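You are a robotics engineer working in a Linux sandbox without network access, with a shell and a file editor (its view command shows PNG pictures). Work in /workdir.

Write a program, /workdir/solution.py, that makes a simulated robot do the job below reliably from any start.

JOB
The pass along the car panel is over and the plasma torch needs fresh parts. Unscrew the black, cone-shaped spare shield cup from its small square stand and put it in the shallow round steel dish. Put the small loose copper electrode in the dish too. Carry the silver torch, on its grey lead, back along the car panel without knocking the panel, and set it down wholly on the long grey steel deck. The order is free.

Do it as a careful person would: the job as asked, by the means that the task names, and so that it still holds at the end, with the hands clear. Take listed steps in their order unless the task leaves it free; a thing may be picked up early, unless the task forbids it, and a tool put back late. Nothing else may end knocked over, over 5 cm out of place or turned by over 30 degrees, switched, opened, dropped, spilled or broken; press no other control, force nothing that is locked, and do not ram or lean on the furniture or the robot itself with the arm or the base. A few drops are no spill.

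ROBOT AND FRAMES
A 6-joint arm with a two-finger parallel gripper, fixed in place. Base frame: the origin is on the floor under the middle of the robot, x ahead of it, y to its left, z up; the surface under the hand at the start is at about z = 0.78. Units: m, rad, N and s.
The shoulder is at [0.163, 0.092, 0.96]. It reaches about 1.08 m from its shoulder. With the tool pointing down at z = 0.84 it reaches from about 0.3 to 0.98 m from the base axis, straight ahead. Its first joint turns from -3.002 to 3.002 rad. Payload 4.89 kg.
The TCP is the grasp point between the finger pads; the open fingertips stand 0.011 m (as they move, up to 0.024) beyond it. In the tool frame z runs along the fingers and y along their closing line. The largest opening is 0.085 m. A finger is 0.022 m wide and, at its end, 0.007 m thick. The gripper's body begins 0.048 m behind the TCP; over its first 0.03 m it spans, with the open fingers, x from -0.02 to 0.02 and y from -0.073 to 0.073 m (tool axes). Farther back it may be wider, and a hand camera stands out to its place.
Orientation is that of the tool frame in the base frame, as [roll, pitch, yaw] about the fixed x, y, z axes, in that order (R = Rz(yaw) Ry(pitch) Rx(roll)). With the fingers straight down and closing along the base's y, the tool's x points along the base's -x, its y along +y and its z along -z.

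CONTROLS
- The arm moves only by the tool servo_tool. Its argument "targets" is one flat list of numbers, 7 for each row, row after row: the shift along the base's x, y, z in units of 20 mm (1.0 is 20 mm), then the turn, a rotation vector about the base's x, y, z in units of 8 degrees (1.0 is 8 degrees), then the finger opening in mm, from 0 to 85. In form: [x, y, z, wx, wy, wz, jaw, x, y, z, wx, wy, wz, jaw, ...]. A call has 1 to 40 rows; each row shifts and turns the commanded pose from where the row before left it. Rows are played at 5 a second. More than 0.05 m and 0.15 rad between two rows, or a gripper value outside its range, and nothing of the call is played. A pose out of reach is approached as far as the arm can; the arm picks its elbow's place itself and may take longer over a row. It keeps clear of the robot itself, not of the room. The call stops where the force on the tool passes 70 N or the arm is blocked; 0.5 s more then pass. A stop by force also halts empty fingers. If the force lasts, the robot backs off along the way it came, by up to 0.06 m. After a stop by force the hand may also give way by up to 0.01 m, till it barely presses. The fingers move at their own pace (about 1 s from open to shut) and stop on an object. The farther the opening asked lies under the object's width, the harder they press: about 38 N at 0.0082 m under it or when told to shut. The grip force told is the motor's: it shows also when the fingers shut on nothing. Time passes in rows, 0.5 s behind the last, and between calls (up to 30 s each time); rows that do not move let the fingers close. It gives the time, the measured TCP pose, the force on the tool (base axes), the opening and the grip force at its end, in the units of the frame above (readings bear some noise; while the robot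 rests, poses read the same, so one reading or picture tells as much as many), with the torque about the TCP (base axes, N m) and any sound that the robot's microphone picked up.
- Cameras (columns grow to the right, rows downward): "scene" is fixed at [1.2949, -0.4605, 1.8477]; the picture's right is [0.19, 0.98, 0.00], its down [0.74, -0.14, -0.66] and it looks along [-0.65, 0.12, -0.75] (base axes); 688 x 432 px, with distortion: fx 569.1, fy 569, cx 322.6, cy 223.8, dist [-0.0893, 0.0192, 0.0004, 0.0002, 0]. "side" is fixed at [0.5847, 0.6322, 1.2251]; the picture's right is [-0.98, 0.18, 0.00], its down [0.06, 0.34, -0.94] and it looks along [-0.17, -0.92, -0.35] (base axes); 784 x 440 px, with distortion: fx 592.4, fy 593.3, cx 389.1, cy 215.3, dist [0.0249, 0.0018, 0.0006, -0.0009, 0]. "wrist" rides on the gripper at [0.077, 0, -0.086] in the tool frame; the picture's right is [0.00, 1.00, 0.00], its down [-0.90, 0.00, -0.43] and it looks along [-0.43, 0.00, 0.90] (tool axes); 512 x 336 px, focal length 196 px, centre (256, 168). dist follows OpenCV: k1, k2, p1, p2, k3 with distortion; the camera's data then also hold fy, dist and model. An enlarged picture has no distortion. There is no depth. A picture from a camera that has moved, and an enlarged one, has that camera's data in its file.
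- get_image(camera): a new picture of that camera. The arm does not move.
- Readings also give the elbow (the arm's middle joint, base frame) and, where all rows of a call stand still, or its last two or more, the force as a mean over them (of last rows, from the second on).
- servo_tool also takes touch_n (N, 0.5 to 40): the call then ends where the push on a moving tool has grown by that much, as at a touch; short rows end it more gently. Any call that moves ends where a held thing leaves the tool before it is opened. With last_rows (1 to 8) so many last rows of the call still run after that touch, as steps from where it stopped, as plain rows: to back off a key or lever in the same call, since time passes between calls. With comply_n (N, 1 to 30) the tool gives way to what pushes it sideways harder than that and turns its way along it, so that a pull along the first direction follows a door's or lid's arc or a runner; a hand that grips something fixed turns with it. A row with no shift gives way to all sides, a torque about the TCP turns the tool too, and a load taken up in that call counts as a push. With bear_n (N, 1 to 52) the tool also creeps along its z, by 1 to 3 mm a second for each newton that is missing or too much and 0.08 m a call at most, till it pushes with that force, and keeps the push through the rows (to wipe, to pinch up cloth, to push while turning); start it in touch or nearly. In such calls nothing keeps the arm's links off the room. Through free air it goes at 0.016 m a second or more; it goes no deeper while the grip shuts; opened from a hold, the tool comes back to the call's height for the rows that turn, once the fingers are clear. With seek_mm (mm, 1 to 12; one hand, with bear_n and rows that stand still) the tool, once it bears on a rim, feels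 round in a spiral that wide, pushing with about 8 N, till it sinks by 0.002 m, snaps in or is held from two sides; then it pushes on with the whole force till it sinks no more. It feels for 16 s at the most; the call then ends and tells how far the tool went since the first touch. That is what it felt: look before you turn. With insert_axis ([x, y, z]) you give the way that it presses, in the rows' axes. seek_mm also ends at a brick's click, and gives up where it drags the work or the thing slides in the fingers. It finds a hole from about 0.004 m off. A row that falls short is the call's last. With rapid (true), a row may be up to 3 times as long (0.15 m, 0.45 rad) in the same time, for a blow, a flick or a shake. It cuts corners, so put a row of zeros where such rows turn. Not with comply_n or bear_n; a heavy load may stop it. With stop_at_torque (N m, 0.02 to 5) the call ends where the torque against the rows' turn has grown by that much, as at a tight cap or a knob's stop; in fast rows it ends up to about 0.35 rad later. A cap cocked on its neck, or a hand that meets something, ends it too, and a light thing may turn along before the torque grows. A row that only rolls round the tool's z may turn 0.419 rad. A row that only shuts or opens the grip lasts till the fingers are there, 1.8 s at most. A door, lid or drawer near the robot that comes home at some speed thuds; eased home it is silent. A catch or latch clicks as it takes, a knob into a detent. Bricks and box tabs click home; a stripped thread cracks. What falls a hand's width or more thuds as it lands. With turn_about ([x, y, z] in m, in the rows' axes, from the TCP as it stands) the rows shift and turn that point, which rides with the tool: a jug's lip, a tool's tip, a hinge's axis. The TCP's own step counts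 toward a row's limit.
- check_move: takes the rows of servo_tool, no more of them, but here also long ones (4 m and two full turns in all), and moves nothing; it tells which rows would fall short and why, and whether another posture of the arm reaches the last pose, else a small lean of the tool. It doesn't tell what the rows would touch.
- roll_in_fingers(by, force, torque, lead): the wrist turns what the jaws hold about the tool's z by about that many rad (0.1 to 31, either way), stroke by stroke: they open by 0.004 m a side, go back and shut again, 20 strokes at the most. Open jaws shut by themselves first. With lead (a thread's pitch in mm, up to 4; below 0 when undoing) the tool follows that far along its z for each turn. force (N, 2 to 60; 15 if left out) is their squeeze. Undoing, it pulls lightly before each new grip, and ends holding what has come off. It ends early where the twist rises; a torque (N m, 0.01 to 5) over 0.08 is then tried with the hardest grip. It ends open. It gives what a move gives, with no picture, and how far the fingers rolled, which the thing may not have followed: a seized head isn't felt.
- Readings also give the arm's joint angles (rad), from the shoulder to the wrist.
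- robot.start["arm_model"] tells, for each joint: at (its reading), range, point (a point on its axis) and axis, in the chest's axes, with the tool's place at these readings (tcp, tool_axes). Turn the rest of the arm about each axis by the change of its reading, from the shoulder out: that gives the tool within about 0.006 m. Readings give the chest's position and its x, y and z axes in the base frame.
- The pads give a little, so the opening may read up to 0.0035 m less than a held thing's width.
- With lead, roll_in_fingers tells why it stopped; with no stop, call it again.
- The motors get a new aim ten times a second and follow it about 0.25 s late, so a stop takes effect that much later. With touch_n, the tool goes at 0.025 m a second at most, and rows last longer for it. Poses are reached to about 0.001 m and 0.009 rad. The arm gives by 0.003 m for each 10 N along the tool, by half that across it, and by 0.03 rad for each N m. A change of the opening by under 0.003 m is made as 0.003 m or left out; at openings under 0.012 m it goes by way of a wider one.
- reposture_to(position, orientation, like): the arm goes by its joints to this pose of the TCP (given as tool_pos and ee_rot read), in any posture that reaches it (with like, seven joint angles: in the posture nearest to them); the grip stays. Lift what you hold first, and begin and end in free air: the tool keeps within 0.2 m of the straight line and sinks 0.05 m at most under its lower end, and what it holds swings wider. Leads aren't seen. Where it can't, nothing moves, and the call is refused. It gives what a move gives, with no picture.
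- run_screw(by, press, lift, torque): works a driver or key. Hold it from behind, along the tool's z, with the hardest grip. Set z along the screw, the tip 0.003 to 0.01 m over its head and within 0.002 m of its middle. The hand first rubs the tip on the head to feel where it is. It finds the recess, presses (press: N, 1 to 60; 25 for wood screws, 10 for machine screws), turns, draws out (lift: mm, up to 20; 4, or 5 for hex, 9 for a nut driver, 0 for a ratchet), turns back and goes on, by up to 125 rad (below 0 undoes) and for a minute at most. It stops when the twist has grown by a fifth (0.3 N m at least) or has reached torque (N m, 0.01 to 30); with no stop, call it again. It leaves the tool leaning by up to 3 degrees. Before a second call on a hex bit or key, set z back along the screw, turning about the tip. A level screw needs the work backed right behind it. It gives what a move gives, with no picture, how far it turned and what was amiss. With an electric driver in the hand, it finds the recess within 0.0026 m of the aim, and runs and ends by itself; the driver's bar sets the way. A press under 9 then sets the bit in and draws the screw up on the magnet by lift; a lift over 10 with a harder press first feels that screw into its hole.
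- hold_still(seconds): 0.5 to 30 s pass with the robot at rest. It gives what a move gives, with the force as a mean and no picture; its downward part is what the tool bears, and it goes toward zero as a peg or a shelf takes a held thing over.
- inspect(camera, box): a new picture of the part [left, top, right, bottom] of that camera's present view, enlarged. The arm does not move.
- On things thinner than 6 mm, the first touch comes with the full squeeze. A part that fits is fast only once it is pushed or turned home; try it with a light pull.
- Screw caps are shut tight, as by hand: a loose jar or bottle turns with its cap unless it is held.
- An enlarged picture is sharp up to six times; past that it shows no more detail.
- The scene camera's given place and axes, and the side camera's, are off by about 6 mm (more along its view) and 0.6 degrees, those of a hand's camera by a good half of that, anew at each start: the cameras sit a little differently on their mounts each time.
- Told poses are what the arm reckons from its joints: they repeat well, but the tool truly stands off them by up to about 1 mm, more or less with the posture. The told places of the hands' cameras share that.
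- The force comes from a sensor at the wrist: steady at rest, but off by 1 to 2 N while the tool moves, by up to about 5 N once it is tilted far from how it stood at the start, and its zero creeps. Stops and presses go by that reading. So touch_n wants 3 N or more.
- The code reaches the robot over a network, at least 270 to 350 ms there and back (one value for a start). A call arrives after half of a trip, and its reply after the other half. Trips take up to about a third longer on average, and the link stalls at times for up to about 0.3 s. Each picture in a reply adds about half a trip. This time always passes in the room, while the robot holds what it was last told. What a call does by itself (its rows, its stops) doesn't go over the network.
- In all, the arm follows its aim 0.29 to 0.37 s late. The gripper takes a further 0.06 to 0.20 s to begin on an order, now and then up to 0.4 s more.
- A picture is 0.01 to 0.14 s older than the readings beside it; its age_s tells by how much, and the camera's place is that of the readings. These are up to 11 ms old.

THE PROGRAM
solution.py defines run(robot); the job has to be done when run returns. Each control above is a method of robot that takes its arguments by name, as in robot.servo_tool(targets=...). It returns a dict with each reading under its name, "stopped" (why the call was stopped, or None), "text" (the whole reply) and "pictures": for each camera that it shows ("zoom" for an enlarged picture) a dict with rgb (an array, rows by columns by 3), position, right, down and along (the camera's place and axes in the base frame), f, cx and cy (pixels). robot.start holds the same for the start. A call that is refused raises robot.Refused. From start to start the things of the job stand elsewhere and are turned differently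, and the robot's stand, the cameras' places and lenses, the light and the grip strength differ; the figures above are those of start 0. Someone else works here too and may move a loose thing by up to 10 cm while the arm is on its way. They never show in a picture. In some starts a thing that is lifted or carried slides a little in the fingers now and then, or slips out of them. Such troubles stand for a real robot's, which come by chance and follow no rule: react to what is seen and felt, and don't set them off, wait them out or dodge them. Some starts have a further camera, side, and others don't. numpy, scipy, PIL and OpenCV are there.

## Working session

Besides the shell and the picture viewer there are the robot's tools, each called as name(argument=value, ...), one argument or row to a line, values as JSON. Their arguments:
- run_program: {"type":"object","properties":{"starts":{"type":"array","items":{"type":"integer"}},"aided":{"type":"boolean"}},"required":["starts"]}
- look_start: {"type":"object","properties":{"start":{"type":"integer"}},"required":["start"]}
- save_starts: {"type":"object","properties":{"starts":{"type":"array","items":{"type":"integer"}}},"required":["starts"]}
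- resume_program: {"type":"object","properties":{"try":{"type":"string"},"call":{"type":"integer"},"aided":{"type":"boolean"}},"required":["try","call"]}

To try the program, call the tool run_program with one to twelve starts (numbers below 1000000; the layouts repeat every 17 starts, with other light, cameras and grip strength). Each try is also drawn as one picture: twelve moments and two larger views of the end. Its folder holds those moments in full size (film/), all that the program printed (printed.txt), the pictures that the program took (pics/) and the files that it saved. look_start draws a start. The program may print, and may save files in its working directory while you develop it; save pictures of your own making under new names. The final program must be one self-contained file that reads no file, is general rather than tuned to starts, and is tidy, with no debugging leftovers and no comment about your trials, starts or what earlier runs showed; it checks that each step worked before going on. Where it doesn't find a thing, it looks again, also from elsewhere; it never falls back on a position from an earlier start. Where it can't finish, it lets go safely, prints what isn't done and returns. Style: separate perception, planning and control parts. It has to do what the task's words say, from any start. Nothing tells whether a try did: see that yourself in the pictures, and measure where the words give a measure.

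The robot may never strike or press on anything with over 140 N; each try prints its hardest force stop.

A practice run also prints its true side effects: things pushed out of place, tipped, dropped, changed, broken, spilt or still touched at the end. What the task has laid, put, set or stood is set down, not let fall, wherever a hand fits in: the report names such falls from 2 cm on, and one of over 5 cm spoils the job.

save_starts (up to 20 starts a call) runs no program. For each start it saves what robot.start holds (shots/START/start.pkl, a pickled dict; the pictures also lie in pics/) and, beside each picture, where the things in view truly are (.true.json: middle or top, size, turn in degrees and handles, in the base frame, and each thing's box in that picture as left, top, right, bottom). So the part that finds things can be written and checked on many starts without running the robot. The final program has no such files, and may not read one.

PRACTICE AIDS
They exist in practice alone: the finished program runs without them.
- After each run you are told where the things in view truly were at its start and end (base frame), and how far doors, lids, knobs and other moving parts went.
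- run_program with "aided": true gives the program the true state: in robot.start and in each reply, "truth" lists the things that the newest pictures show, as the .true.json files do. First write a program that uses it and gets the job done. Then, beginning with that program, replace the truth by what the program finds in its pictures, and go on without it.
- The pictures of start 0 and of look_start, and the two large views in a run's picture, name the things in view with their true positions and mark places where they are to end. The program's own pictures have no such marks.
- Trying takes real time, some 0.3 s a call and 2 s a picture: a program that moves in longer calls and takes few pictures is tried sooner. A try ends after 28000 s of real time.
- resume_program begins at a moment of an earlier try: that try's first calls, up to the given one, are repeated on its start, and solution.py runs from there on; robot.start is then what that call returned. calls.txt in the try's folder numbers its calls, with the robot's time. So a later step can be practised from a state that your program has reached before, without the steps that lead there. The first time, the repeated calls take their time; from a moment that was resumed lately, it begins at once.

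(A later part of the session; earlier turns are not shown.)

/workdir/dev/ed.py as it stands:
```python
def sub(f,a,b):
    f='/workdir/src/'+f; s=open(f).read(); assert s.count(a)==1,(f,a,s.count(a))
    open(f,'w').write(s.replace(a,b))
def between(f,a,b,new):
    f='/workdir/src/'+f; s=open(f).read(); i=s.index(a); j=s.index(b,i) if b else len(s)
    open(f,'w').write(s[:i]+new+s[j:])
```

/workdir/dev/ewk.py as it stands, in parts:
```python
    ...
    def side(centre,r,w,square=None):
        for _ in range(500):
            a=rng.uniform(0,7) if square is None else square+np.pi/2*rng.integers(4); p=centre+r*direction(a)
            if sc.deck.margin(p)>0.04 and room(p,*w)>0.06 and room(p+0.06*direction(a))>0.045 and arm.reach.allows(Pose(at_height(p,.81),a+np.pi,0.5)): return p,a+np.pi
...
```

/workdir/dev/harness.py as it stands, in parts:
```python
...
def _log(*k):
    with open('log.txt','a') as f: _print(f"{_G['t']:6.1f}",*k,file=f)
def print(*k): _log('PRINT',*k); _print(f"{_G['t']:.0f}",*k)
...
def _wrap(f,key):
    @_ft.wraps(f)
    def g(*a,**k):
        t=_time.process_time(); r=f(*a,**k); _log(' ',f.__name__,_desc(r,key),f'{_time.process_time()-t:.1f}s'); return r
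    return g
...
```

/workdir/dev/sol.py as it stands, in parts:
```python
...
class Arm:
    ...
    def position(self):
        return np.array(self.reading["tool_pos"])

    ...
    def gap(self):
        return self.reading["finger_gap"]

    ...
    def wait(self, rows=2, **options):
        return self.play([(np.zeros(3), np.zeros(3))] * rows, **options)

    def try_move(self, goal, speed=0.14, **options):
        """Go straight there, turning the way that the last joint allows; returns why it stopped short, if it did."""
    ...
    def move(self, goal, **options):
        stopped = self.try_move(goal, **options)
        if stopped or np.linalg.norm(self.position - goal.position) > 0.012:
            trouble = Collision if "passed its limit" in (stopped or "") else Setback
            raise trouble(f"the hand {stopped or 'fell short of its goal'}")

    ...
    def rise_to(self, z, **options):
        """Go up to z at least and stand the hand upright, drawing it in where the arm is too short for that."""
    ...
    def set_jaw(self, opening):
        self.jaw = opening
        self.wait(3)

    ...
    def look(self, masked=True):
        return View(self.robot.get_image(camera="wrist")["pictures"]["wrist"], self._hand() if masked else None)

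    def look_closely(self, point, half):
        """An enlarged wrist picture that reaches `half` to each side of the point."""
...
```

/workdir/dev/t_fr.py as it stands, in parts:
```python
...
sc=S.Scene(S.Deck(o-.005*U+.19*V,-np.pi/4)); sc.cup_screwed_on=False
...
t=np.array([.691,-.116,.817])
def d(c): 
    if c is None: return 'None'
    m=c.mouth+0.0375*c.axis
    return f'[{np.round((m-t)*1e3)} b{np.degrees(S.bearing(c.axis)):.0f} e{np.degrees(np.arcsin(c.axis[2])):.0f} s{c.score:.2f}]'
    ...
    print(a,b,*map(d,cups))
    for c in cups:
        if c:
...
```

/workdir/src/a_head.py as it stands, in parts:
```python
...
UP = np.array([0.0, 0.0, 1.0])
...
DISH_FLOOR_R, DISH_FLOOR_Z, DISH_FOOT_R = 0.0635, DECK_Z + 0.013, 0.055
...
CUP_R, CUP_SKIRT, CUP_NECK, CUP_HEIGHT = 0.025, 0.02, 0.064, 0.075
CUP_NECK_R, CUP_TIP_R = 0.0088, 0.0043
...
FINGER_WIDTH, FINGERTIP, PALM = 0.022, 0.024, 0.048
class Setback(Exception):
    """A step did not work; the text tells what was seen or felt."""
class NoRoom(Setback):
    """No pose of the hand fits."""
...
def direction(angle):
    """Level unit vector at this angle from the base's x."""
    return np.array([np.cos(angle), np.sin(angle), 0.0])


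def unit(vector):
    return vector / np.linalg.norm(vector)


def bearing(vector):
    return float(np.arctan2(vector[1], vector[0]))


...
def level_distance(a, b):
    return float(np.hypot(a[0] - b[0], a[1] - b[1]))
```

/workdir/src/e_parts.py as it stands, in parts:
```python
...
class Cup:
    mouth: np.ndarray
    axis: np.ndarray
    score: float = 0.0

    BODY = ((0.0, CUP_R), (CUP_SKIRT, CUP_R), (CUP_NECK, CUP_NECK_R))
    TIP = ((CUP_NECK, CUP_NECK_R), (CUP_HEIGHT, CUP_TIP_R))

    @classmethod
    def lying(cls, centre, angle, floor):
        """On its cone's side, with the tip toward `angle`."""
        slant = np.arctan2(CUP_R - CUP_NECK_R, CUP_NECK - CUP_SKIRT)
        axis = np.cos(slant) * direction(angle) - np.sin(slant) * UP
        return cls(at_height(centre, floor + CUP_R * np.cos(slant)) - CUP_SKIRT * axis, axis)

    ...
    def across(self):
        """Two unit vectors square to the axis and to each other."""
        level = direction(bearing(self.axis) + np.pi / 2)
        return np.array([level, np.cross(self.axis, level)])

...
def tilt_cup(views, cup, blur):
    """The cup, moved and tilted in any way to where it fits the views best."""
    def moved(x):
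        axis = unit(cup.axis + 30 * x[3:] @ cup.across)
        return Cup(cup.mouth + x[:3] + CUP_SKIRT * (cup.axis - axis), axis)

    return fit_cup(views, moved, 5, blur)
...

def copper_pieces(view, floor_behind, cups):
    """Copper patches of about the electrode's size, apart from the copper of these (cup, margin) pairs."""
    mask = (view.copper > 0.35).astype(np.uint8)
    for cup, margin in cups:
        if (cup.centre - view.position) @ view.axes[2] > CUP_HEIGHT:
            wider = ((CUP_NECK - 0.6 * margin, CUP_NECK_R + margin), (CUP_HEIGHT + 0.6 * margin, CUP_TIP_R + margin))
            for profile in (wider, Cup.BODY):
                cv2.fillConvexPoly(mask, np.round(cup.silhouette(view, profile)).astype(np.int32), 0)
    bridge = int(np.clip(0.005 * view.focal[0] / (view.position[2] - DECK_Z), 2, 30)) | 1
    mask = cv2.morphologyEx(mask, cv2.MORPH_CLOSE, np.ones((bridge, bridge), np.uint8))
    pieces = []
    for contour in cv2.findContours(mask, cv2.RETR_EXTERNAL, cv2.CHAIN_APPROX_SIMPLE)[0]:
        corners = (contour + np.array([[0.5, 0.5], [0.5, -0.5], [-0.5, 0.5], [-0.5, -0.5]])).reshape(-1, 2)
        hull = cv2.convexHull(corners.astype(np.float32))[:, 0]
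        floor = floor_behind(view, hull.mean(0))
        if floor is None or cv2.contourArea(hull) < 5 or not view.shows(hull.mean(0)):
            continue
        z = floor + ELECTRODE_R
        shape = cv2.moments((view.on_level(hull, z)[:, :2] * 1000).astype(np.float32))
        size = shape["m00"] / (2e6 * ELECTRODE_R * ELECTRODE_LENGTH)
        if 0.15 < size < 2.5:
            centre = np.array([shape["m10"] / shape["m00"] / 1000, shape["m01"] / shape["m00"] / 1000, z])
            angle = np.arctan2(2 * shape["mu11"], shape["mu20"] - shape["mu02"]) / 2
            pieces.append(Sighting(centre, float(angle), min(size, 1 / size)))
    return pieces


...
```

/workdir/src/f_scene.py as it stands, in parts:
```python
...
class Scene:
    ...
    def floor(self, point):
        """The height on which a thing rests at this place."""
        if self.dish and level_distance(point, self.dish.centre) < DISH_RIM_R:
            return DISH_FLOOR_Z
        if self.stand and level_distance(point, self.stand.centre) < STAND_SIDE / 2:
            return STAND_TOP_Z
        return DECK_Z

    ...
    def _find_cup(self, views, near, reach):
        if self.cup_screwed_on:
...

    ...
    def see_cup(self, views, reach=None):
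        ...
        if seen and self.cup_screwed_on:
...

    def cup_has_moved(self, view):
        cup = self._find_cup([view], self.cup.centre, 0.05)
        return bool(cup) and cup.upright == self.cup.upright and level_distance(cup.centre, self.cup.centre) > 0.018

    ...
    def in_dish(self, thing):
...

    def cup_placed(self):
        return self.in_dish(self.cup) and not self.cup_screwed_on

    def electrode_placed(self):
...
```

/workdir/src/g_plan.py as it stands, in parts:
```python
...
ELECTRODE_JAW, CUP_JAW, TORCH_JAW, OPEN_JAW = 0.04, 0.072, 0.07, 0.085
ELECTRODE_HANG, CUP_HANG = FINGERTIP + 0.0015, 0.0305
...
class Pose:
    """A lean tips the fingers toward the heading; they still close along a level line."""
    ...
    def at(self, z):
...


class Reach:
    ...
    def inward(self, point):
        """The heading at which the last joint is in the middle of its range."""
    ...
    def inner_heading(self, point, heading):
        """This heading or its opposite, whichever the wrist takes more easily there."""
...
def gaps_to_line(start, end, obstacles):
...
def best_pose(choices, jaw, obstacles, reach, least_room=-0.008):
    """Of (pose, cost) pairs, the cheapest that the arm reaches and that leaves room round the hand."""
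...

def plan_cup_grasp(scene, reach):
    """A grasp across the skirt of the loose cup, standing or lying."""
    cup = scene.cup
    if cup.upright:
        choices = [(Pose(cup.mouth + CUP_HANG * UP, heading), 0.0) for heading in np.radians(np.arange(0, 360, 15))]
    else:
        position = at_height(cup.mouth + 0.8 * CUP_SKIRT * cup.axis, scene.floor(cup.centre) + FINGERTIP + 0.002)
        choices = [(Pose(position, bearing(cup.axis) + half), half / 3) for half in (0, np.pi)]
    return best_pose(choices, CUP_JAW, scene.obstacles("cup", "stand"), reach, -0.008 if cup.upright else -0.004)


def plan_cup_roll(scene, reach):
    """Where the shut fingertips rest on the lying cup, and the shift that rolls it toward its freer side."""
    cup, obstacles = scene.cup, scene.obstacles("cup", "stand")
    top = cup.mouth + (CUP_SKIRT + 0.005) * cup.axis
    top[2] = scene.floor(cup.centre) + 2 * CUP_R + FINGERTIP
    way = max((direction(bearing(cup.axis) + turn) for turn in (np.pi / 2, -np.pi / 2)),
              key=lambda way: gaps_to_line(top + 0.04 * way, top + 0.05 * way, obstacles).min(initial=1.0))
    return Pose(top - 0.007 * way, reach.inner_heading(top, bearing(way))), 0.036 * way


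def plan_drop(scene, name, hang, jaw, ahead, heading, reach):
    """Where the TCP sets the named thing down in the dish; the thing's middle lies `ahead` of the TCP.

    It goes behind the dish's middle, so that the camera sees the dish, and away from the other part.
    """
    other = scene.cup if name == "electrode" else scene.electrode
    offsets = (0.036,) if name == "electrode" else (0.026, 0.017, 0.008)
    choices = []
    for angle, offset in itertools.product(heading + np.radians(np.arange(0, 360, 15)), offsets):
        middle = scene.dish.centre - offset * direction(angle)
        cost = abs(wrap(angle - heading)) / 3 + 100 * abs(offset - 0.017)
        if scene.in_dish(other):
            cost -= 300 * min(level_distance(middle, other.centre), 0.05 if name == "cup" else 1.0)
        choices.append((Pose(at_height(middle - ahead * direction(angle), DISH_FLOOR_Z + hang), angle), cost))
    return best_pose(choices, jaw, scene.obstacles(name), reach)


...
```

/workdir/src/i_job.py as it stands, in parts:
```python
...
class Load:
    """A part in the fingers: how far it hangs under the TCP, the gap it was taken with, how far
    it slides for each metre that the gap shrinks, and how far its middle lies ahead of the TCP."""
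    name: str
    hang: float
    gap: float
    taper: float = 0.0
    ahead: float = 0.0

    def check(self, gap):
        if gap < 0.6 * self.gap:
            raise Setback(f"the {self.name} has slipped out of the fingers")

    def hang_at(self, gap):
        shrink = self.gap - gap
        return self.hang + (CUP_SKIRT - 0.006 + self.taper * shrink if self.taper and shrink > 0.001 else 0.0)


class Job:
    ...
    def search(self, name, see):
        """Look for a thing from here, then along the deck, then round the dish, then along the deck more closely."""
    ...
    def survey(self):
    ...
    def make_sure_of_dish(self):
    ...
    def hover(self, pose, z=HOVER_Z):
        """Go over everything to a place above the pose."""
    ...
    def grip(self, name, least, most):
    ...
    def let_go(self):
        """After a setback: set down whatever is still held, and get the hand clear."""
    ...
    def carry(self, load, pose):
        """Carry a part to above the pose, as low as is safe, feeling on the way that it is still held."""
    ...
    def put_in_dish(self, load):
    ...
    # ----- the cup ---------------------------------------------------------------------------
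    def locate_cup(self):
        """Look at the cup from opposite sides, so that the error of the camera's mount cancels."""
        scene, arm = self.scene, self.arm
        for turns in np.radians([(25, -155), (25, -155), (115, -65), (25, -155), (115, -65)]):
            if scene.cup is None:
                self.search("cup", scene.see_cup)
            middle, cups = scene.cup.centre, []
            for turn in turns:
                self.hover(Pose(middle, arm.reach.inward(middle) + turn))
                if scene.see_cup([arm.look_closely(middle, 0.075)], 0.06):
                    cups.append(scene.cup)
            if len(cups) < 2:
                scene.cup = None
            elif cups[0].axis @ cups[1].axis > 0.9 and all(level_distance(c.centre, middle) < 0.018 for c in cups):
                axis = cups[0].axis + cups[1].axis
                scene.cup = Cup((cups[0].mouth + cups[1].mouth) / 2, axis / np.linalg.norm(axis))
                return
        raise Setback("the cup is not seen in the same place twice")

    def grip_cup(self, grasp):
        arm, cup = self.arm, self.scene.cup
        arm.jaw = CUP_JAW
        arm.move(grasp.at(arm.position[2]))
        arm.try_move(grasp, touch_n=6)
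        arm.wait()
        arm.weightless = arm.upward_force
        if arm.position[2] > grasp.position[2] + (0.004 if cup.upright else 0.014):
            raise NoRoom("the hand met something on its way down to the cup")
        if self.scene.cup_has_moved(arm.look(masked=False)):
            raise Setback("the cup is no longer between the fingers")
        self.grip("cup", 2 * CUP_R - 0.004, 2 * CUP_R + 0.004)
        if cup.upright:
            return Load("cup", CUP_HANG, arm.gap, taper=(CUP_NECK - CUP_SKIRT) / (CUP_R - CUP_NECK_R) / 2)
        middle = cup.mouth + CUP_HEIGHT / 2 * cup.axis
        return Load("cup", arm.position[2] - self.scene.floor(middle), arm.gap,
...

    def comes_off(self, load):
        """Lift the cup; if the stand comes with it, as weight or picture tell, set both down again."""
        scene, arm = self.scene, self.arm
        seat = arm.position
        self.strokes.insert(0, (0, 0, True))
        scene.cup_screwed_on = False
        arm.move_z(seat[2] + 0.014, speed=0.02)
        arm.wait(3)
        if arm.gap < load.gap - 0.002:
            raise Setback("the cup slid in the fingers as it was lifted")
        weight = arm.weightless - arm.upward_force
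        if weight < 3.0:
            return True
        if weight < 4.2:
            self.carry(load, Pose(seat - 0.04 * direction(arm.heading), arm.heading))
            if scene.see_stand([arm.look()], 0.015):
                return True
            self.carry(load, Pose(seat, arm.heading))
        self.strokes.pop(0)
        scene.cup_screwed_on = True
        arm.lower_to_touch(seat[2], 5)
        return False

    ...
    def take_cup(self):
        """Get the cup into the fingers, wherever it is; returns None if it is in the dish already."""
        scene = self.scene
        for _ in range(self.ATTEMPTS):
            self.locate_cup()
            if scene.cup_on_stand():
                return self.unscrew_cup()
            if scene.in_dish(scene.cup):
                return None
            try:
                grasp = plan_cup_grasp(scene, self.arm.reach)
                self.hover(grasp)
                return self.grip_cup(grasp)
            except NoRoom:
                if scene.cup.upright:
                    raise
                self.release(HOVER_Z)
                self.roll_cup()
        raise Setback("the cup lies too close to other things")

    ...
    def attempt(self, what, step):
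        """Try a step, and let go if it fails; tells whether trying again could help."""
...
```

```bash
cd /workdir; python3 - <<'E'
import sys; sys.path.insert(0,'dev')
from ed import *
sub('e_parts.py','''    score: float = 0.0

    BODY''','''    score: float = 0.0
    propped: bool = False

    BODY''')
sub('e_parts.py','''        return Cup(cup.mouth + x[:3] + CUP_SKIRT * (cup.axis - axis), axis)
''','''        return Cup(cup.mouth + x[:3] + CUP_SKIRT * (cup.axis - axis), axis, propped=True)
''')
sub('e_parts.py','''def copper_pieces(''','''def mean_cup(cups):
    """The mean of two sightings of the cup, or None unless there are two that agree."""
    if len(cups) == 2 and cups[0].axis @ cups[1].axis > 0.9 and level_distance(cups[0].centre, cups[1].centre) < 0.025:
        first, second = cups
        return Cup((first.mouth + second.mouth) / 2, unit(first.axis + second.axis), (first.score + second.score) / 2)
    return None


def find_propped_cup(views, cups):
    """The cup in any attitude that fits all views, sought from the flat-resting cups that single views gave."""
    fits = []
    for cup, lift, tilt in itertools.product(cups, (0.0, 0.02), (-0.5, 0.0, 0.5, 1.0)):
        axis = unit(cup.axis + tilt * cup.across[1])
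        fits.append(tilt_cup(views, Cup(cup.centre + lift * UP - 0.4 * CUP_HEIGHT * axis, axis), 0.008))
    fits = [tilt_cup(views, tilt_cup(views, cup, 0.004), 0.002) for cup in sorted(fits, key=lambda c: -c.score)[:3]]
    return max((cup for cup in fits if cup.score > 0.38), key=lambda cup: cup.score, default=None)


def copper_pieces(''')
sub('f_scene.py','''    def cup_has_moved(self, view):
        cup = self._find_cup([view], self.cup.centre, 0.05)
''','''    def pin_cup(self, views):
        """See the cup in close views from opposite sides, so that the error of the camera's mount cancels."""
        cups = [self.cup for view in views if self.see_cup([view], 0.06)]
        fits = [mean_cup(cups), None if self.cup_screwed_on else find_propped_cup(views, cups)]
        self.cup = max(filter(None, fits), key=lambda cup: cup.score - 0.03 * cup.propped, default=None)
        return self.cup is not None

    def cup_has_moved(self, view):
        cup = None if self.cup.propped else self._find_cup([view], self.cup.centre, 0.05)
''')
sub('f_scene.py','''        return self.in_dish(self.cup) and not self.cup_screwed_on
''','''        """Whether the cup rests in the dish, and not on its rim."""
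        return (self.in_dish(self.cup) and not self.cup_screwed_on
                and level_distance(self.cup.centre, self.dish.centre) < DISH_FLOOR_R - 0.008)
''')
between('g_plan.py','def plan_cup_grasp(','def plan_drop(','''def plan_cup_grasp(scene, reach):
    """A grasp across the skirt of the loose cup, however it rests."""
    cup, choices = scene.cup, []
    lowest = max(scene.floor(cup.centre) + FINGERTIP + 0.002, cup.mouth[2] + CUP_HANG - CUP_HEIGHT * (1 - cup.axis[2]))
    turns = np.radians(np.arange(0, 360, 15)) if cup.upright else (0, np.pi)
    for turn, along, rise in itertools.product(turns, (0.016, 0.024), (0.0, 0.012)):
        point = cup.mouth + along * cup.axis
        pose = Pose(point, bearing(cup.axis) + turn).at(max(lowest, point[2] + rise * (not cup.upright)))
        choices.append((pose, (not cup.upright) * turn / 3 + 300 * (along + rise)))
    return best_pose(choices, CUP_JAW, scene.obstacles("cup", "stand"), reach, -0.008 if cup.upright else -0.004)


def plan_cup_roll(scene, reach):
    """Where the shut fingertips rest on the lying cup, and the shift that rolls it toward its freer side."""
    cup, obstacles = scene.cup, scene.obstacles("cup", "stand")
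    top = cup.mouth + (CUP_SKIRT + 0.005) * cup.axis + (CUP_R + 0.003 + FINGERTIP) * UP
    way = max((cup.across[0], -cup.across[0]),
              key=lambda way: gaps_to_line(top + 0.04 * way, top + 0.05 * way, obstacles).min(initial=1.0))
    return Pose(top - 0.007 * way, reach.inner_heading(top, bearing(way))), 0.036 * way


''')
between('i_job.py','''    def locate_cup(self):''','''    def comes_off(''','''    def locate_cup(self):
        """Look at the cup from opposite sides, until both pictures show it in one place."""
        scene, arm = self.scene, self.arm
        for turns in np.radians([(25, -155), (25, -155), (115, -65), (70, -110), (115, -65)]):
            if scene.cup is None:
                self.search("cup", scene.see_cup)
            middle, views = scene.cup.centre, []
            for turn in turns:
                self.hover(Pose(middle, arm.reach.inward(middle) + turn))
                views.append(arm.look_closely(middle, 0.075))
            if scene.pin_cup(views) and level_distance(scene.cup.centre, middle) < 0.02:
                return
        raise Setback("the cup is not seen in the same place twice")

    def grip_cup(self, grasp):
        arm, cup = self.arm, self.scene.cup
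        arm.jaw = CUP_JAW
        arm.move(grasp.at(arm.position[2]))
        arm.try_move(grasp, touch_n=6)
        arm.wait()
        arm.weightless = arm.upward_force
        highest = grasp.position[2] + 0.006 if cup.upright else cup.mouth[2] + CUP_SKIRT * cup.axis[2] + 0.017
        if arm.position[2] > max(highest, grasp.position[2] + 0.004):
            raise NoRoom("the hand met something on its way down to the cup")
        if self.scene.cup_has_moved(arm.look(masked=False)):
            raise Setback("the cup is no longer between the fingers")
        self.grip("cup", 2 * CUP_R - 0.004, 2 * CUP_R + 0.004)
        if cup.upright:
            return Load("cup", CUP_HANG, arm.gap, taper=(CUP_NECK - CUP_SKIRT) / (CUP_R - CUP_NECK_R) / 2)
        middle = cup.mouth + CUP_HEIGHT / 2 * cup.axis
        return Load("cup", FINGERTIP + 0.002, arm.gap, swing=CUP_HEIGHT - 0.012,
                    ahead=float((middle - arm.position) @ direction(arm.heading)))

''')
between('i_job.py','''    """A part in the fingers: how far''','''    def check(self''','''    """A part in the fingers."""
    name: str
    hang: float  # how far it hangs under the TCP
    gap: float  # the gap that it was taken with
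    taper: float = 0.0  # how far it slides for each metre that the gap shrinks
    swing: float = 0.0  # how much lower it can slide and swing while the gap stays the same
    ahead: float = 0.0  # how far its middle lies ahead of the TCP

''')
sub('i_job.py','''        shrink = self.gap - gap
        return self.hang + (CUP_SKIRT - 0.006 + self.taper * shrink if self.taper and shrink > 0.001 else 0.0)
''','''        """How far it may hang at most, now that the fingers have this gap."""
        shrink = self.gap - gap
        slide = CUP_SKIRT - 0.006 + self.taper * shrink if self.taper and shrink > 0.001 else 0.0
        return self.hang + self.swing + slide
''')
sub('i_job.py','''            if scene.in_dish(scene.cup):
                return None
''','''            if scene.cup_placed():
                return None
''')
E
cat > dev/cdrop.py <<'E'


for _n,_k in dict(mean_cup='cup',find_propped_cup='cup').items(): globals()[_n]=_wrap(globals()[_n],_k)
def _cdrop(robot):
    job=Job(robot); arm=job.arm; job.survey(); sc=job.scene
    rng=np.random.default_rng(int(abs(robot.start['pictures']['wrist']['rgb'].sum()))%100000)
    load=job.take_cup(); sc.cup=None
    def T(n): t=_T[n]; return _uv(t['centre'])+f" y{t['yaw']} t{t['tilt']}"
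    def state(): return 'cup',T('spare shield cup'),'dish',T('steel parts dish'),'stand',T('left cup stand')
    _log('START',*state())
    for k in range(5):
        way=bearing(sc.dish.centre-sc.stand.centre)
        if rng.random()<0.6: p=sc.stand.centre+rng.uniform(0.012,0.055)*direction(way+rng.uniform(-.5,.5))
        else: p=sc.dish.centre-rng.uniform(0.062,0.1)*direction(way+rng.uniform(-.4,.4))
        h=arm.reach.inward(p)+rng.uniform(-2.4,2.4)
        try:
            load.swing*=rng.random()<0.3
            job.carry(load,Pose(p-load.ahead*direction(h),h)); z=arm.position[2]
            arm.set_jaw(arm.gap+0.008); arm.wait(8)
        except Setback as e: print('placing',e)
        job.let_go(); job.dish_in_doubt=True; arm.rise_to(1.0); arm.look(); _log('DROPPED',k,'from',f'{z:.3f}','up' if load.taper else 'lying',*state())
        load=None
        for i in range(4):
            try:
                job.make_sure_of_dish(); load=job.take_cup()
                if load is None:
                    _log('RESULT in dish',i,*state()); g=plan_cup_grasp(sc,arm.reach); job.hover(g); load=job.grip_cup(g)
                else: _log('RESULT ok',i,'propped' if sc.cup.propped else 'flat',*state())
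                break
            except Setback as e:
                print(k,e); job.let_go(); job.dish_in_doubt=True
                if sc.cup_placed(): return
        if load is None: _log('RESULT FAIL',*state()); return
        sc.cup=None
    job.attempt('put',lambda:job.put_in_dish(load)); arm.rise_to(1.1); arm.look(); _log('END',*state())
_run=_cdrop
E
dev/mk.sh; python3 - <<'E'
import re
s=open('/workdir/dev/t_fr.py').read()
s=s[:s.index('    for c in cups:')]+"    t0=time.time(); print('     ',d(S.mean_cup([c for c in cups if c])),d(S.find_propped_cup(vs,[c for c in cups if c])),f'{time.time()-t0:.1f}')\n"
open('/workdir/dev/t_fr.py','w').write(s)
E
python3 dev/t_fr.py; dev/mk.sh harness cdrop
```

```text
1643 solution.py
127 129 [[ -6.  -2. -20.] b-92 e-20 s0.48] [[-15.  -6. -20.] b-127 e-20 s0.35]
      None [[-1. -0. -0.] b-124 e7 s0.56] 1.9
132 134 [[ -5.  -3. -20.] b-95 e-20 s0.47] [[-16.  -7. -20.] b-125 e-20 s0.35]
      None [[-1. -1.  0.] b-125 e8 s0.54] 2.3
137 139 [[  0.   5. -20.] b-128 e-20 s0.54] [[-11. -16. -20.] b-108 e-20 s0.35]
      [[ -6.  -6. -20.] b-118 e-21 s0.44] [[ 0.  0. -3.] b-124 e2 s0.52] 2.0
141 144 [[ -7.  -1. -20.] b-91 e-20 s0.46] [[-15.  -6. -20.] b-127 e-20 s0.36]
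      None [[-1. -0.  0.] b-124 e8 s0.55] 2.2
146 149 [[ -0.   5. -20.] b-129 e-20 s0.54] [[-12. -17. -20.] b-108 e-20 s0.35]
      None [[ 0.  0. -2.] b-124 e2 s0.54] 2.1
160 162 [[ -6.  -2. -20.] b-96 e-20 s0.47] [[-17.  -7. -20.] b-127 e-20 s0.33]
      None [[-2. -1.  1.] b-124 e9 s0.54] 2.3
169 171 [[  0.   5. -20.] b-128 e-20 s0.54] [[-11. -17. -20.] b-109 e-20 s0.35]
      [[ -6.  -6. -20.] b-119 e-20 s0.45] [[ 0. -0. -3.] b-124 e2 s0.54] 2.2
1740 solution.py
```

run_program(
  starts=[0,1,3,4,6,7,9,10,12,13,14,16],
  aided=true,
)

```text
start 0: the program ran to its end; ended at 904 s after 352 calls; force stops 0; side effects: none; picture: runs/030_start0/film.png
truly, at the start (base frame, m): left cup stand middle [0.624, -0.083, 0.797], turned 135.0 degrees; spare shield cup middle [0.624, -0.083, 0.84], turned 135.0 degrees; steel parts dish middle [0.481, 0.054, 0.801], turned -135.0 degrees; spare electrode middle [0.789, -0.247, 0.785], turned -92.0 degrees; plasma torch middle [0.227, -0.636, 0.871], turned 133.0 degrees; steel deck top [1.068, -0.502, 0.78], turned 135.0 degrees; near right strap nut middle [0.527, -0.465, 0.812], turned 135.0 degrees; near right strap middle [0.554, -0.466, 0.805], turned to -0.0 degrees (shut 0.0, open 50.0); shield cup middle [0.309, -0.558, 0.809], turned 133.0 degrees
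truly, at the end (base frame, m): left cup stand middle [0.636, -0.097, 0.797], turned 119.0 degrees; spare shield cup middle [0.454, 0.064, 0.811], turned -17.0 degrees; steel parts dish middle [0.481, 0.058, 0.801], turned -130.0 degrees; spare electrode middle [0.789, -0.247, 0.785], turned -92.0 degrees; plasma torch middle [0.227, -0.636, 0.871], turned 133.0 degrees; steel deck top [1.068, -0.502, 0.78], turned 135.0 degrees; tape measure middle [0.571, 0.154, 0.813], turned -145.0 degrees
truly, parts that move: near right strap turns from 0 (shut) to 50 (open) degrees: -0 at the start, -0 to -0 on the way, -0 at the end
529 2 the cup lies too close to other things
893 4 the place is out of reach, or there is no room for the hand

start 1: the program ran to its end; ended at 133 s after 55 calls; force stops 0; side effects: none; picture: runs/030_start1/film.png
truly, at the start (base frame, m): left cup stand middle [0.668, -0.039, 0.797], turned 135.0 degrees; spare shield cup middle [0.668, -0.039, 0.84], turned 135.0 degrees; steel parts dish middle [0.766, 0.053, 0.801], turned -49.0 degrees; spare electrode middle [0.83, -0.194, 0.785], turned -134.0 degrees; plasma torch middle [0.262, -0.6, 0.871], turned 133.0 degrees; steel deck top [1.103, -0.467, 0.78], turned 135.0 degrees; tape measure middle [0.615, 0.198, 0.813], turned -145.0 degrees
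truly, at the end (base frame, m): left cup stand middle [0.668, -0.04, 0.797], turned 135.0 degrees; spare shield cup middle [0.701, -0.006, 0.838], turned 94.0 degrees; steel parts dish middle [0.766, 0.053, 0.801], turned -49.0 degrees; spare electrode middle [0.83, -0.194, 0.785], turned -134.0 degrees; plasma torch middle [0.262, -0.6, 0.871], turned 133.0 degrees; steel deck top [1.103, -0.467, 0.78], turned 135.0 degrees; tape measure middle [0.615, 0.198, 0.813], turned -145.0 degrees
truly, parts that move: near right strap turns from 0 (shut) to 50 (open) degrees: -0 at the start, -0 to -0 on the way, -0 at the end
121 placing the cup has slipped out of the fingers
Traceback (most recent call last):
  File "solution.py", line 1703, in run
    try: _run(_Robot(robot))
         ~~~~^^^^^^^^^^^^^^^
  File "solution.py", line 1725, in _cdrop
    job.let_go(); job.dish_in_doubt=True; arm.rise_to(1.0); arm.look(); _log('DROPPED',k,'from',f'{z:.3f}','up' if load.taper else 'lying',*state())
                                                                                                   ^
UnboundLocalError: cannot access local variable 'z' where it is not associated with a value

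start 3: the program ran to its end; ended at 357 s after 146 calls; force stops 0; side effects: cup peg/cap was dropped, not set down; spare shield cup was let fall 7 cm into its place; picture: runs/030_start3/film.png
truly, at the start (base frame, m): left cup stand middle [0.607, -0.1, 0.797], turned 135.0 degrees; spare shield cup middle [0.607, -0.1, 0.84], turned 135.0 degrees; steel parts dish middle [0.798, 0.037, 0.801], turned -40.0 degrees; spare electrode middle [0.772, -0.241, 0.785], turned -31.0 degrees; plasma torch middle [0.262, -0.6, 0.871], turned 133.0 degrees; steel deck top [1.103, -0.467, 0.78], turned 135.0 degrees; near right strap nut middle [0.562, -0.429, 0.812], turned 135.0 degrees; near right strap middle [0.589, -0.43, 0.805], turned to -0.0 degrees (shut 0.0, open 50.0)
truly, at the end (base frame, m): left cup stand middle [0.608, -0.099, 0.797], turned 137.0 degrees; spare shield cup middle [0.728, -0.018, 0.797], turned 48.0 degrees; steel parts dish middle [0.798, 0.037, 0.801], turned -40.0 degrees; spare electrode middle [0.772, -0.241, 0.785], turned -31.0 degrees; plasma torch middle [0.262, -0.6, 0.871], turned 133.0 degrees; tape measure middle [0.554, 0.137, 0.813], turned -145.0 degrees; near right strap middle [0.589, -0.43, 0.805], turned to -0.0 degrees (shut 0.0, open 50.0); near right strap nut middle [0.562, -0.429, 0.812], turned 135.0 degrees
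truly, parts that move: near right strap turns from 0 (shut) to 50 (open) degrees: -0 at the start, -0 to -0 on the way, -0 at the end
197 0 the cup is no longer between the fingers
234 0 the cup is no longer between the fingers
311 0 the cup is no longer between the fingers
348 0 the cup is no longer between the fingers

start 4: the program ran to its end; ended at 584 s after 237 calls; force stops 0; side effects: none; picture: runs/030_start4/film.png
truly, at the start (base frame, m): left cup stand middle [0.682, -0.095, 0.797], turned 135.0 degrees; spare shield cup middle [0.682, -0.095, 0.84], turned 135.0 degrees; steel parts dish middle [0.689, 0.067, 0.801], turned 135.0 degrees; spare electrode middle [0.763, -0.059, 0.785], turned 28.0 degrees; plasma torch middle [0.262, -0.671, 0.871], turned 133.0 degrees; steel deck top [1.103, -0.537, 0.78], turned 135.0 degrees; near right strap nut middle [0.562, -0.5, 0.812], turned 135.0 degrees; near right strap middle [0.589, -0.501, 0.805], turned to -0.0 degrees (shut 0.0, open 50.0); shield cup middle [0.344, -0.594, 0.809], turned 133.0 degrees
truly, at the end (base frame, m): left cup stand middle [0.664, -0.12, 0.797], turned 141.0 degrees; spare shield cup middle [0.679, 0.088, 0.811], turned 97.0 degrees; steel parts dish middle [0.685, 0.069, 0.801], turned 128.0 degrees; spare electrode middle [0.763, -0.059, 0.785], turned 28.0 degrees; plasma torch middle [0.262, -0.671, 0.871], turned 133.0 degrees; steel deck top [1.103, -0.537, 0.78], turned 135.0 degrees; tape measure middle [0.628, 0.145, 0.813], turned -144.0 degrees
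truly, parts that move: near right strap turns from 0 (shut) to 50 (open) degrees: -0 at the start, -0 to -0 on the way, -0 at the end
574 4 the place is out of reach, or there is no room for the hand

start 6: the program ran to its end; ended at 569 s after 239 calls; force stops 0; side effects: none; picture: runs/030_start6/film.png
truly, at the start (base frame, m): left cup stand middle [0.646, -0.132, 0.797], turned 135.0 degrees; spare shield cup middle [0.646, -0.132, 0.84], turned 135.0 degrees; steel parts dish middle [0.75, -0.026, 0.801], turned -51.0 degrees; spare electrode middle [0.706, 0.174, 0.785], turned 0.0 degrees; plasma torch middle [0.298, -0.636, 0.871], turned 133.0 degrees; steel deck top [1.138, -0.502, 0.78], turned 135.0 degrees; tape measure middle [0.592, 0.105, 0.813], turned -145.0 degrees
truly, at the end (base frame, m): left cup stand middle [0.642, -0.132, 0.797], turned 134.0 degrees; spare shield cup middle [0.755, -0.022, 0.811], turned 144.0 degrees; steel parts dish middle [0.749, -0.024, 0.801], turned -50.0 degrees; spare electrode middle [0.706, 0.174, 0.785], turned 0.0 degrees; plasma torch middle [0.298, -0.636, 0.871], turned 133.0 degrees; steel deck top [1.138, -0.502, 0.78], turned 135.0 degrees; tape measure middle [0.592, 0.105, 0.813], turned -145.0 degrees
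truly, parts that move: near right strap turns from 0 (shut) to 50 (open) degrees: -0 at the start, -0 to -0 on the way, -0 at the end

start 7: the program ran to its end; ended at 484 s after 207 calls; force stops 0; side effects: none; picture: runs/030_start7/film.png
truly, at the start (base frame, m): left cup stand middle [0.528, -0.18, 0.797], turned 135.0 degrees; spare shield cup middle [0.528, -0.18, 0.84], turned 135.0 degrees; steel parts dish middle [0.702, 0.053, 0.801], turned 33.0 degrees; spare electrode middle [0.608, -0.149, 0.785], turned 49.0 degrees; plasma torch middle [0.227, -0.636, 0.871], turned 133.0 degrees; tape measure middle [0.474, 0.057, 0.813], turned -145.0 degrees
truly, at the end (base frame, m): left cup stand middle [0.528, -0.179, 0.797], turned 135.0 degrees; spare shield cup middle [0.697, 0.051, 0.811], turned -80.0 degrees; steel parts dish middle [0.702, 0.053, 0.801], turned 33.0 degrees; spare electrode middle [0.637, -0.141, 0.785], turned 52.0 degrees; plasma torch middle [0.227, -0.636, 0.871], turned 133.0 degrees; tape measure middle [0.474, 0.057, 0.813], turned -145.0 degrees
truly, parts that move: near right strap turns from 0 (shut) to 50 (open) degrees: -0 at the start, -0 to -0 on the way, -0 at the end
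298 placing the hand stopped in row 7: the held thing left the tool; the commanded pose is now the measured one

start 9: the program ran to its end; ended at 293 s after 114 calls; force stops 0; side effects: spare shield cup was let fall 4 cm into its place; picture: runs/030_start9/film.png
truly, at the start (base frame, m): left cup stand middle [0.681, -0.144, 0.797], turned 135.0 degrees; spare shield cup middle [0.681, -0.144, 0.84], turned 135.0 degrees; steel parts dish middle [0.688, 0.019, 0.801], turned 135.0 degrees; spare electrode middle [0.879, 0.029, 0.785], turned -160.0 degrees; plasma torch middle [0.298, -0.565, 0.871], turned 133.0 degrees; steel deck top [1.138, -0.431, 0.78], turned 135.0 degrees; shield cup middle [0.379, -0.488, 0.809], turned 133.0 degrees
truly, at the end (base frame, m): left cup stand middle [0.681, -0.142, 0.797], turned 135.0 degrees; spare shield cup middle [0.72, -0.074, 0.817], turned -164.0 degrees; steel parts dish middle [0.688, 0.019, 0.801], turned 135.0 degrees; spare electrode middle [0.879, 0.029, 0.785], turned -160.0 degrees; plasma torch middle [0.298, -0.565, 0.871], turned 133.0 degrees; steel deck top [1.138, -0.431, 0.78], turned 135.0 degrees; tape measure middle [0.628, 0.094, 0.813], turned -145.0 degrees; near right strap middle [0.625, -0.395, 0.805], turned to -0.0 degrees (shut 0.0, open 50.0)
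truly, parts that move: near right strap turns from 0 (shut) to 50 (open) degrees: -0 at the start, -0 to -0 on the way, -0 at the end
161 0 the hand met something on its way down to the cup
204 0 the hand met something on its way down to the cup
242 0 the hand met something on its way down to the cup
284 0 the hand met something on its way down to the cup

start 10: the program ran to its end; ended at 1072 s after 433 calls; force stops 0; side effects: none; picture: runs/030_start10/film.png
truly, at the start (base frame, m): left cup stand middle [0.574, -0.133, 0.797], turned 135.0 degrees; spare shield cup middle [0.574, -0.133, 0.84], turned 135.0 degrees; steel parts dish middle [0.581, 0.03, 0.801], turned 135.0 degrees; spare electrode middle [0.774, 0.048, 0.785], turned 163.0 degrees; plasma torch middle [0.227, -0.636, 0.871], turned 133.0 degrees; steel deck top [1.068, -0.502, 0.78], turned 135.0 degrees; shield cup middle [0.309, -0.558, 0.809], turned 133.0 degrees; near right strap nut middle [0.527, -0.465, 0.812], turned 135.0 degrees; near right strap middle [0.554, -0.466, 0.805], turned to -0.0 degrees (shut 0.0, open 50.0)
truly, at the end (base frame, m): left cup stand middle [0.589, -0.168, 0.797], turned 121.0 degrees; spare shield cup middle [0.589, 0.045, 0.811], turned -63.0 degrees; steel parts dish middle [0.58, 0.034, 0.801], turned 131.0 degrees; spare electrode middle [0.774, 0.048, 0.785], turned 163.0 degrees; plasma torch middle [0.227, -0.636, 0.871], turned 133.0 degrees; steel deck top [1.068, -0.502, 0.78], turned 135.0 degrees; tape measure middle [0.521, 0.104, 0.813], turned -145.0 degrees
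truly, parts that move: near right strap turns from 0 (shut) to 50 (open) degrees: -0 at the start, -0 to -0 on the way, -0 at the end
792 2 the cup lies too close to other things

start 12: the program ran to its end; ended at 800 s after 339 calls; force stops 0; side effects: none; picture: runs/030_start12/film.png
truly, at the start (base frame, m): left cup stand middle [0.646, -0.179, 0.797], turned 135.0 degrees; spare shield cup middle [0.646, -0.179, 0.84], turned 135.0 degrees; steel parts dish middle [0.653, -0.016, 0.801], turned 135.0 degrees; spare electrode middle [0.782, -0.03, 0.785], turned 95.0 degrees; plasma torch middle [0.298, -0.636, 0.871], turned 133.0 degrees; steel deck top [1.138, -0.502, 0.78], turned 135.0 degrees; near right strap nut middle [0.598, -0.465, 0.812], turned 135.0 degrees
truly, at the end (base frame, m): left cup stand middle [0.637, -0.184, 0.797], turned 135.0 degrees; spare shield cup middle [0.666, -0.015, 0.811], turned 75.0 degrees; steel parts dish middle [0.652, -0.016, 0.801], turned 135.0 degrees; spare electrode middle [0.762, -0.024, 0.785], turned 171.0 degrees; plasma torch middle [0.298, -0.636, 0.871], turned 133.0 degrees; steel deck top [1.138, -0.502, 0.78], turned 135.0 degrees; tape measure middle [0.592, 0.058, 0.813], turned -145.0 degrees
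truly, parts that move: near right strap turns from 0 (shut) to 50 (open) degrees: -0 at the start, -0 to -0 on the way, -0 at the end
539 4 the cup is not seen in the same place twice

start 13: the program ran to its end; ended at 665 s after 282 calls; force stops 0; side effects: none; picture: runs/030_start13/film.png
truly, at the start (base frame, m): left cup stand middle [0.58, -0.184, 0.797], turned 135.0 degrees; spare shield cup middle [0.58, -0.184, 0.84], turned 135.0 degrees; steel parts dish middle [0.641, -0.02, 0.801], turned 51.0 degrees; spare electrode middle [0.82, -0.109, 0.785], turned 119.0 degrees; plasma torch middle [0.227, -0.636, 0.871], turned 133.0 degrees; steel deck top [1.068, -0.502, 0.78], turned 135.0 degrees; tape measure middle [0.527, 0.053, 0.813], turned -145.0 degrees
truly, at the end (base frame, m): left cup stand middle [0.582, -0.192, 0.797], turned 135.0 degrees; spare shield cup middle [0.634, -0.011, 0.811], turned -54.0 degrees; steel parts dish middle [0.643, -0.014, 0.801], turned 53.0 degrees; spare electrode middle [0.82, -0.109, 0.785], turned 119.0 degrees; plasma torch middle [0.227, -0.636, 0.871], turned 133.0 degrees; tape measure middle [0.527, 0.053, 0.813], turned -145.0 degrees
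truly, parts that move: near right strap turns from 0 (shut) to 50 (open) degrees: -0 at the start, -0 to -0 on the way, -0 at the end

start 14: the program ran to its end; ended at 431 s after 203 calls; force stops 0; side effects: cup peg/cap on the floor; picture: runs/030_start14/film.png
truly, at the start (base frame, m): left cup stand middle [0.71, 0.003, 0.797], turned 135.0 degrees; spare shield cup middle [0.71, 0.003, 0.84], turned 135.0 degrees; steel parts dish middle [0.757, 0.149, 0.801], turned -138.0 degrees; spare electrode middle [0.935, 0.025, 0.785], turned -11.0 degrees; plasma torch middle [0.298, -0.565, 0.871], turned 133.0 degrees; steel deck top [1.138, -0.431, 0.78], turned 135.0 degrees; tape measure middle [0.657, 0.24, 0.813], turned -145.0 degrees
truly, at the end (base frame, m): left cup stand middle [0.71, 0.003, 0.797], turned 136.0 degrees; spare shield cup middle [0.983, 0.336, 0.017], turned 52.0 degrees; steel parts dish middle [0.757, 0.149, 0.801], turned -138.0 degrees; spare electrode middle [0.935, 0.025, 0.785], turned -11.0 degrees; plasma torch middle [0.298, -0.565, 0.871], turned 133.0 degrees; steel deck top [1.138, -0.431, 0.78], turned 135.0 degrees; tape measure middle [0.657, 0.24, 0.813], turned -145.0 degrees
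truly, parts that move: near right strap turns from 0 (shut) to 50 (open) degrees: -0 at the start, -0 to -0 on the way, -0 at the end; near left strap turns from 0 (shut) to 50 (open) degrees: 0 at the start, 0 to 0 on the way, 0 at the end
190 0 the cup is not seen on the deck
266 0 the cup is not seen on the deck
342 0 the cup is not seen on the deck
418 0 the cup is not seen on the deck

start 16: the program ran to its end; ended at 566 s after 239 calls; force stops 0; side effects: none; picture: runs/030_start16/film.png
truly, at the start (base frame, m): left cup stand middle [0.648, -0.129, 0.797], turned 135.0 degrees; spare shield cup middle [0.648, -0.129, 0.84], turned 135.0 degrees; steel parts dish middle [0.73, 0.071, 0.801], turned -124.0 degrees; spare electrode middle [0.608, 0.02, 0.785], turned 82.0 degrees; plasma torch middle [0.298, -0.636, 0.871], turned 133.0 degrees; steel deck top [1.138, -0.502, 0.78], turned 135.0 degrees
truly, at the end (base frame, m): left cup stand middle [0.65, -0.13, 0.797], turned 133.0 degrees; spare shield cup middle [0.722, 0.068, 0.811], turned 14.0 degrees; steel parts dish middle [0.73, 0.071, 0.801], turned -124.0 degrees; spare electrode middle [0.608, 0.02, 0.785], turned 82.0 degrees; plasma torch middle [0.298, -0.636, 0.871], turned 133.0 degrees; steel deck top [1.138, -0.502, 0.78], turned 135.0 degrees; tape measure middle [0.595, 0.108, 0.813], turned -145.0 degrees
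truly, parts that move: near right strap turns from 0 (shut) to 50 (open) degrees: -0 at the start, -0 to -0 on the way, -0 at the end
```

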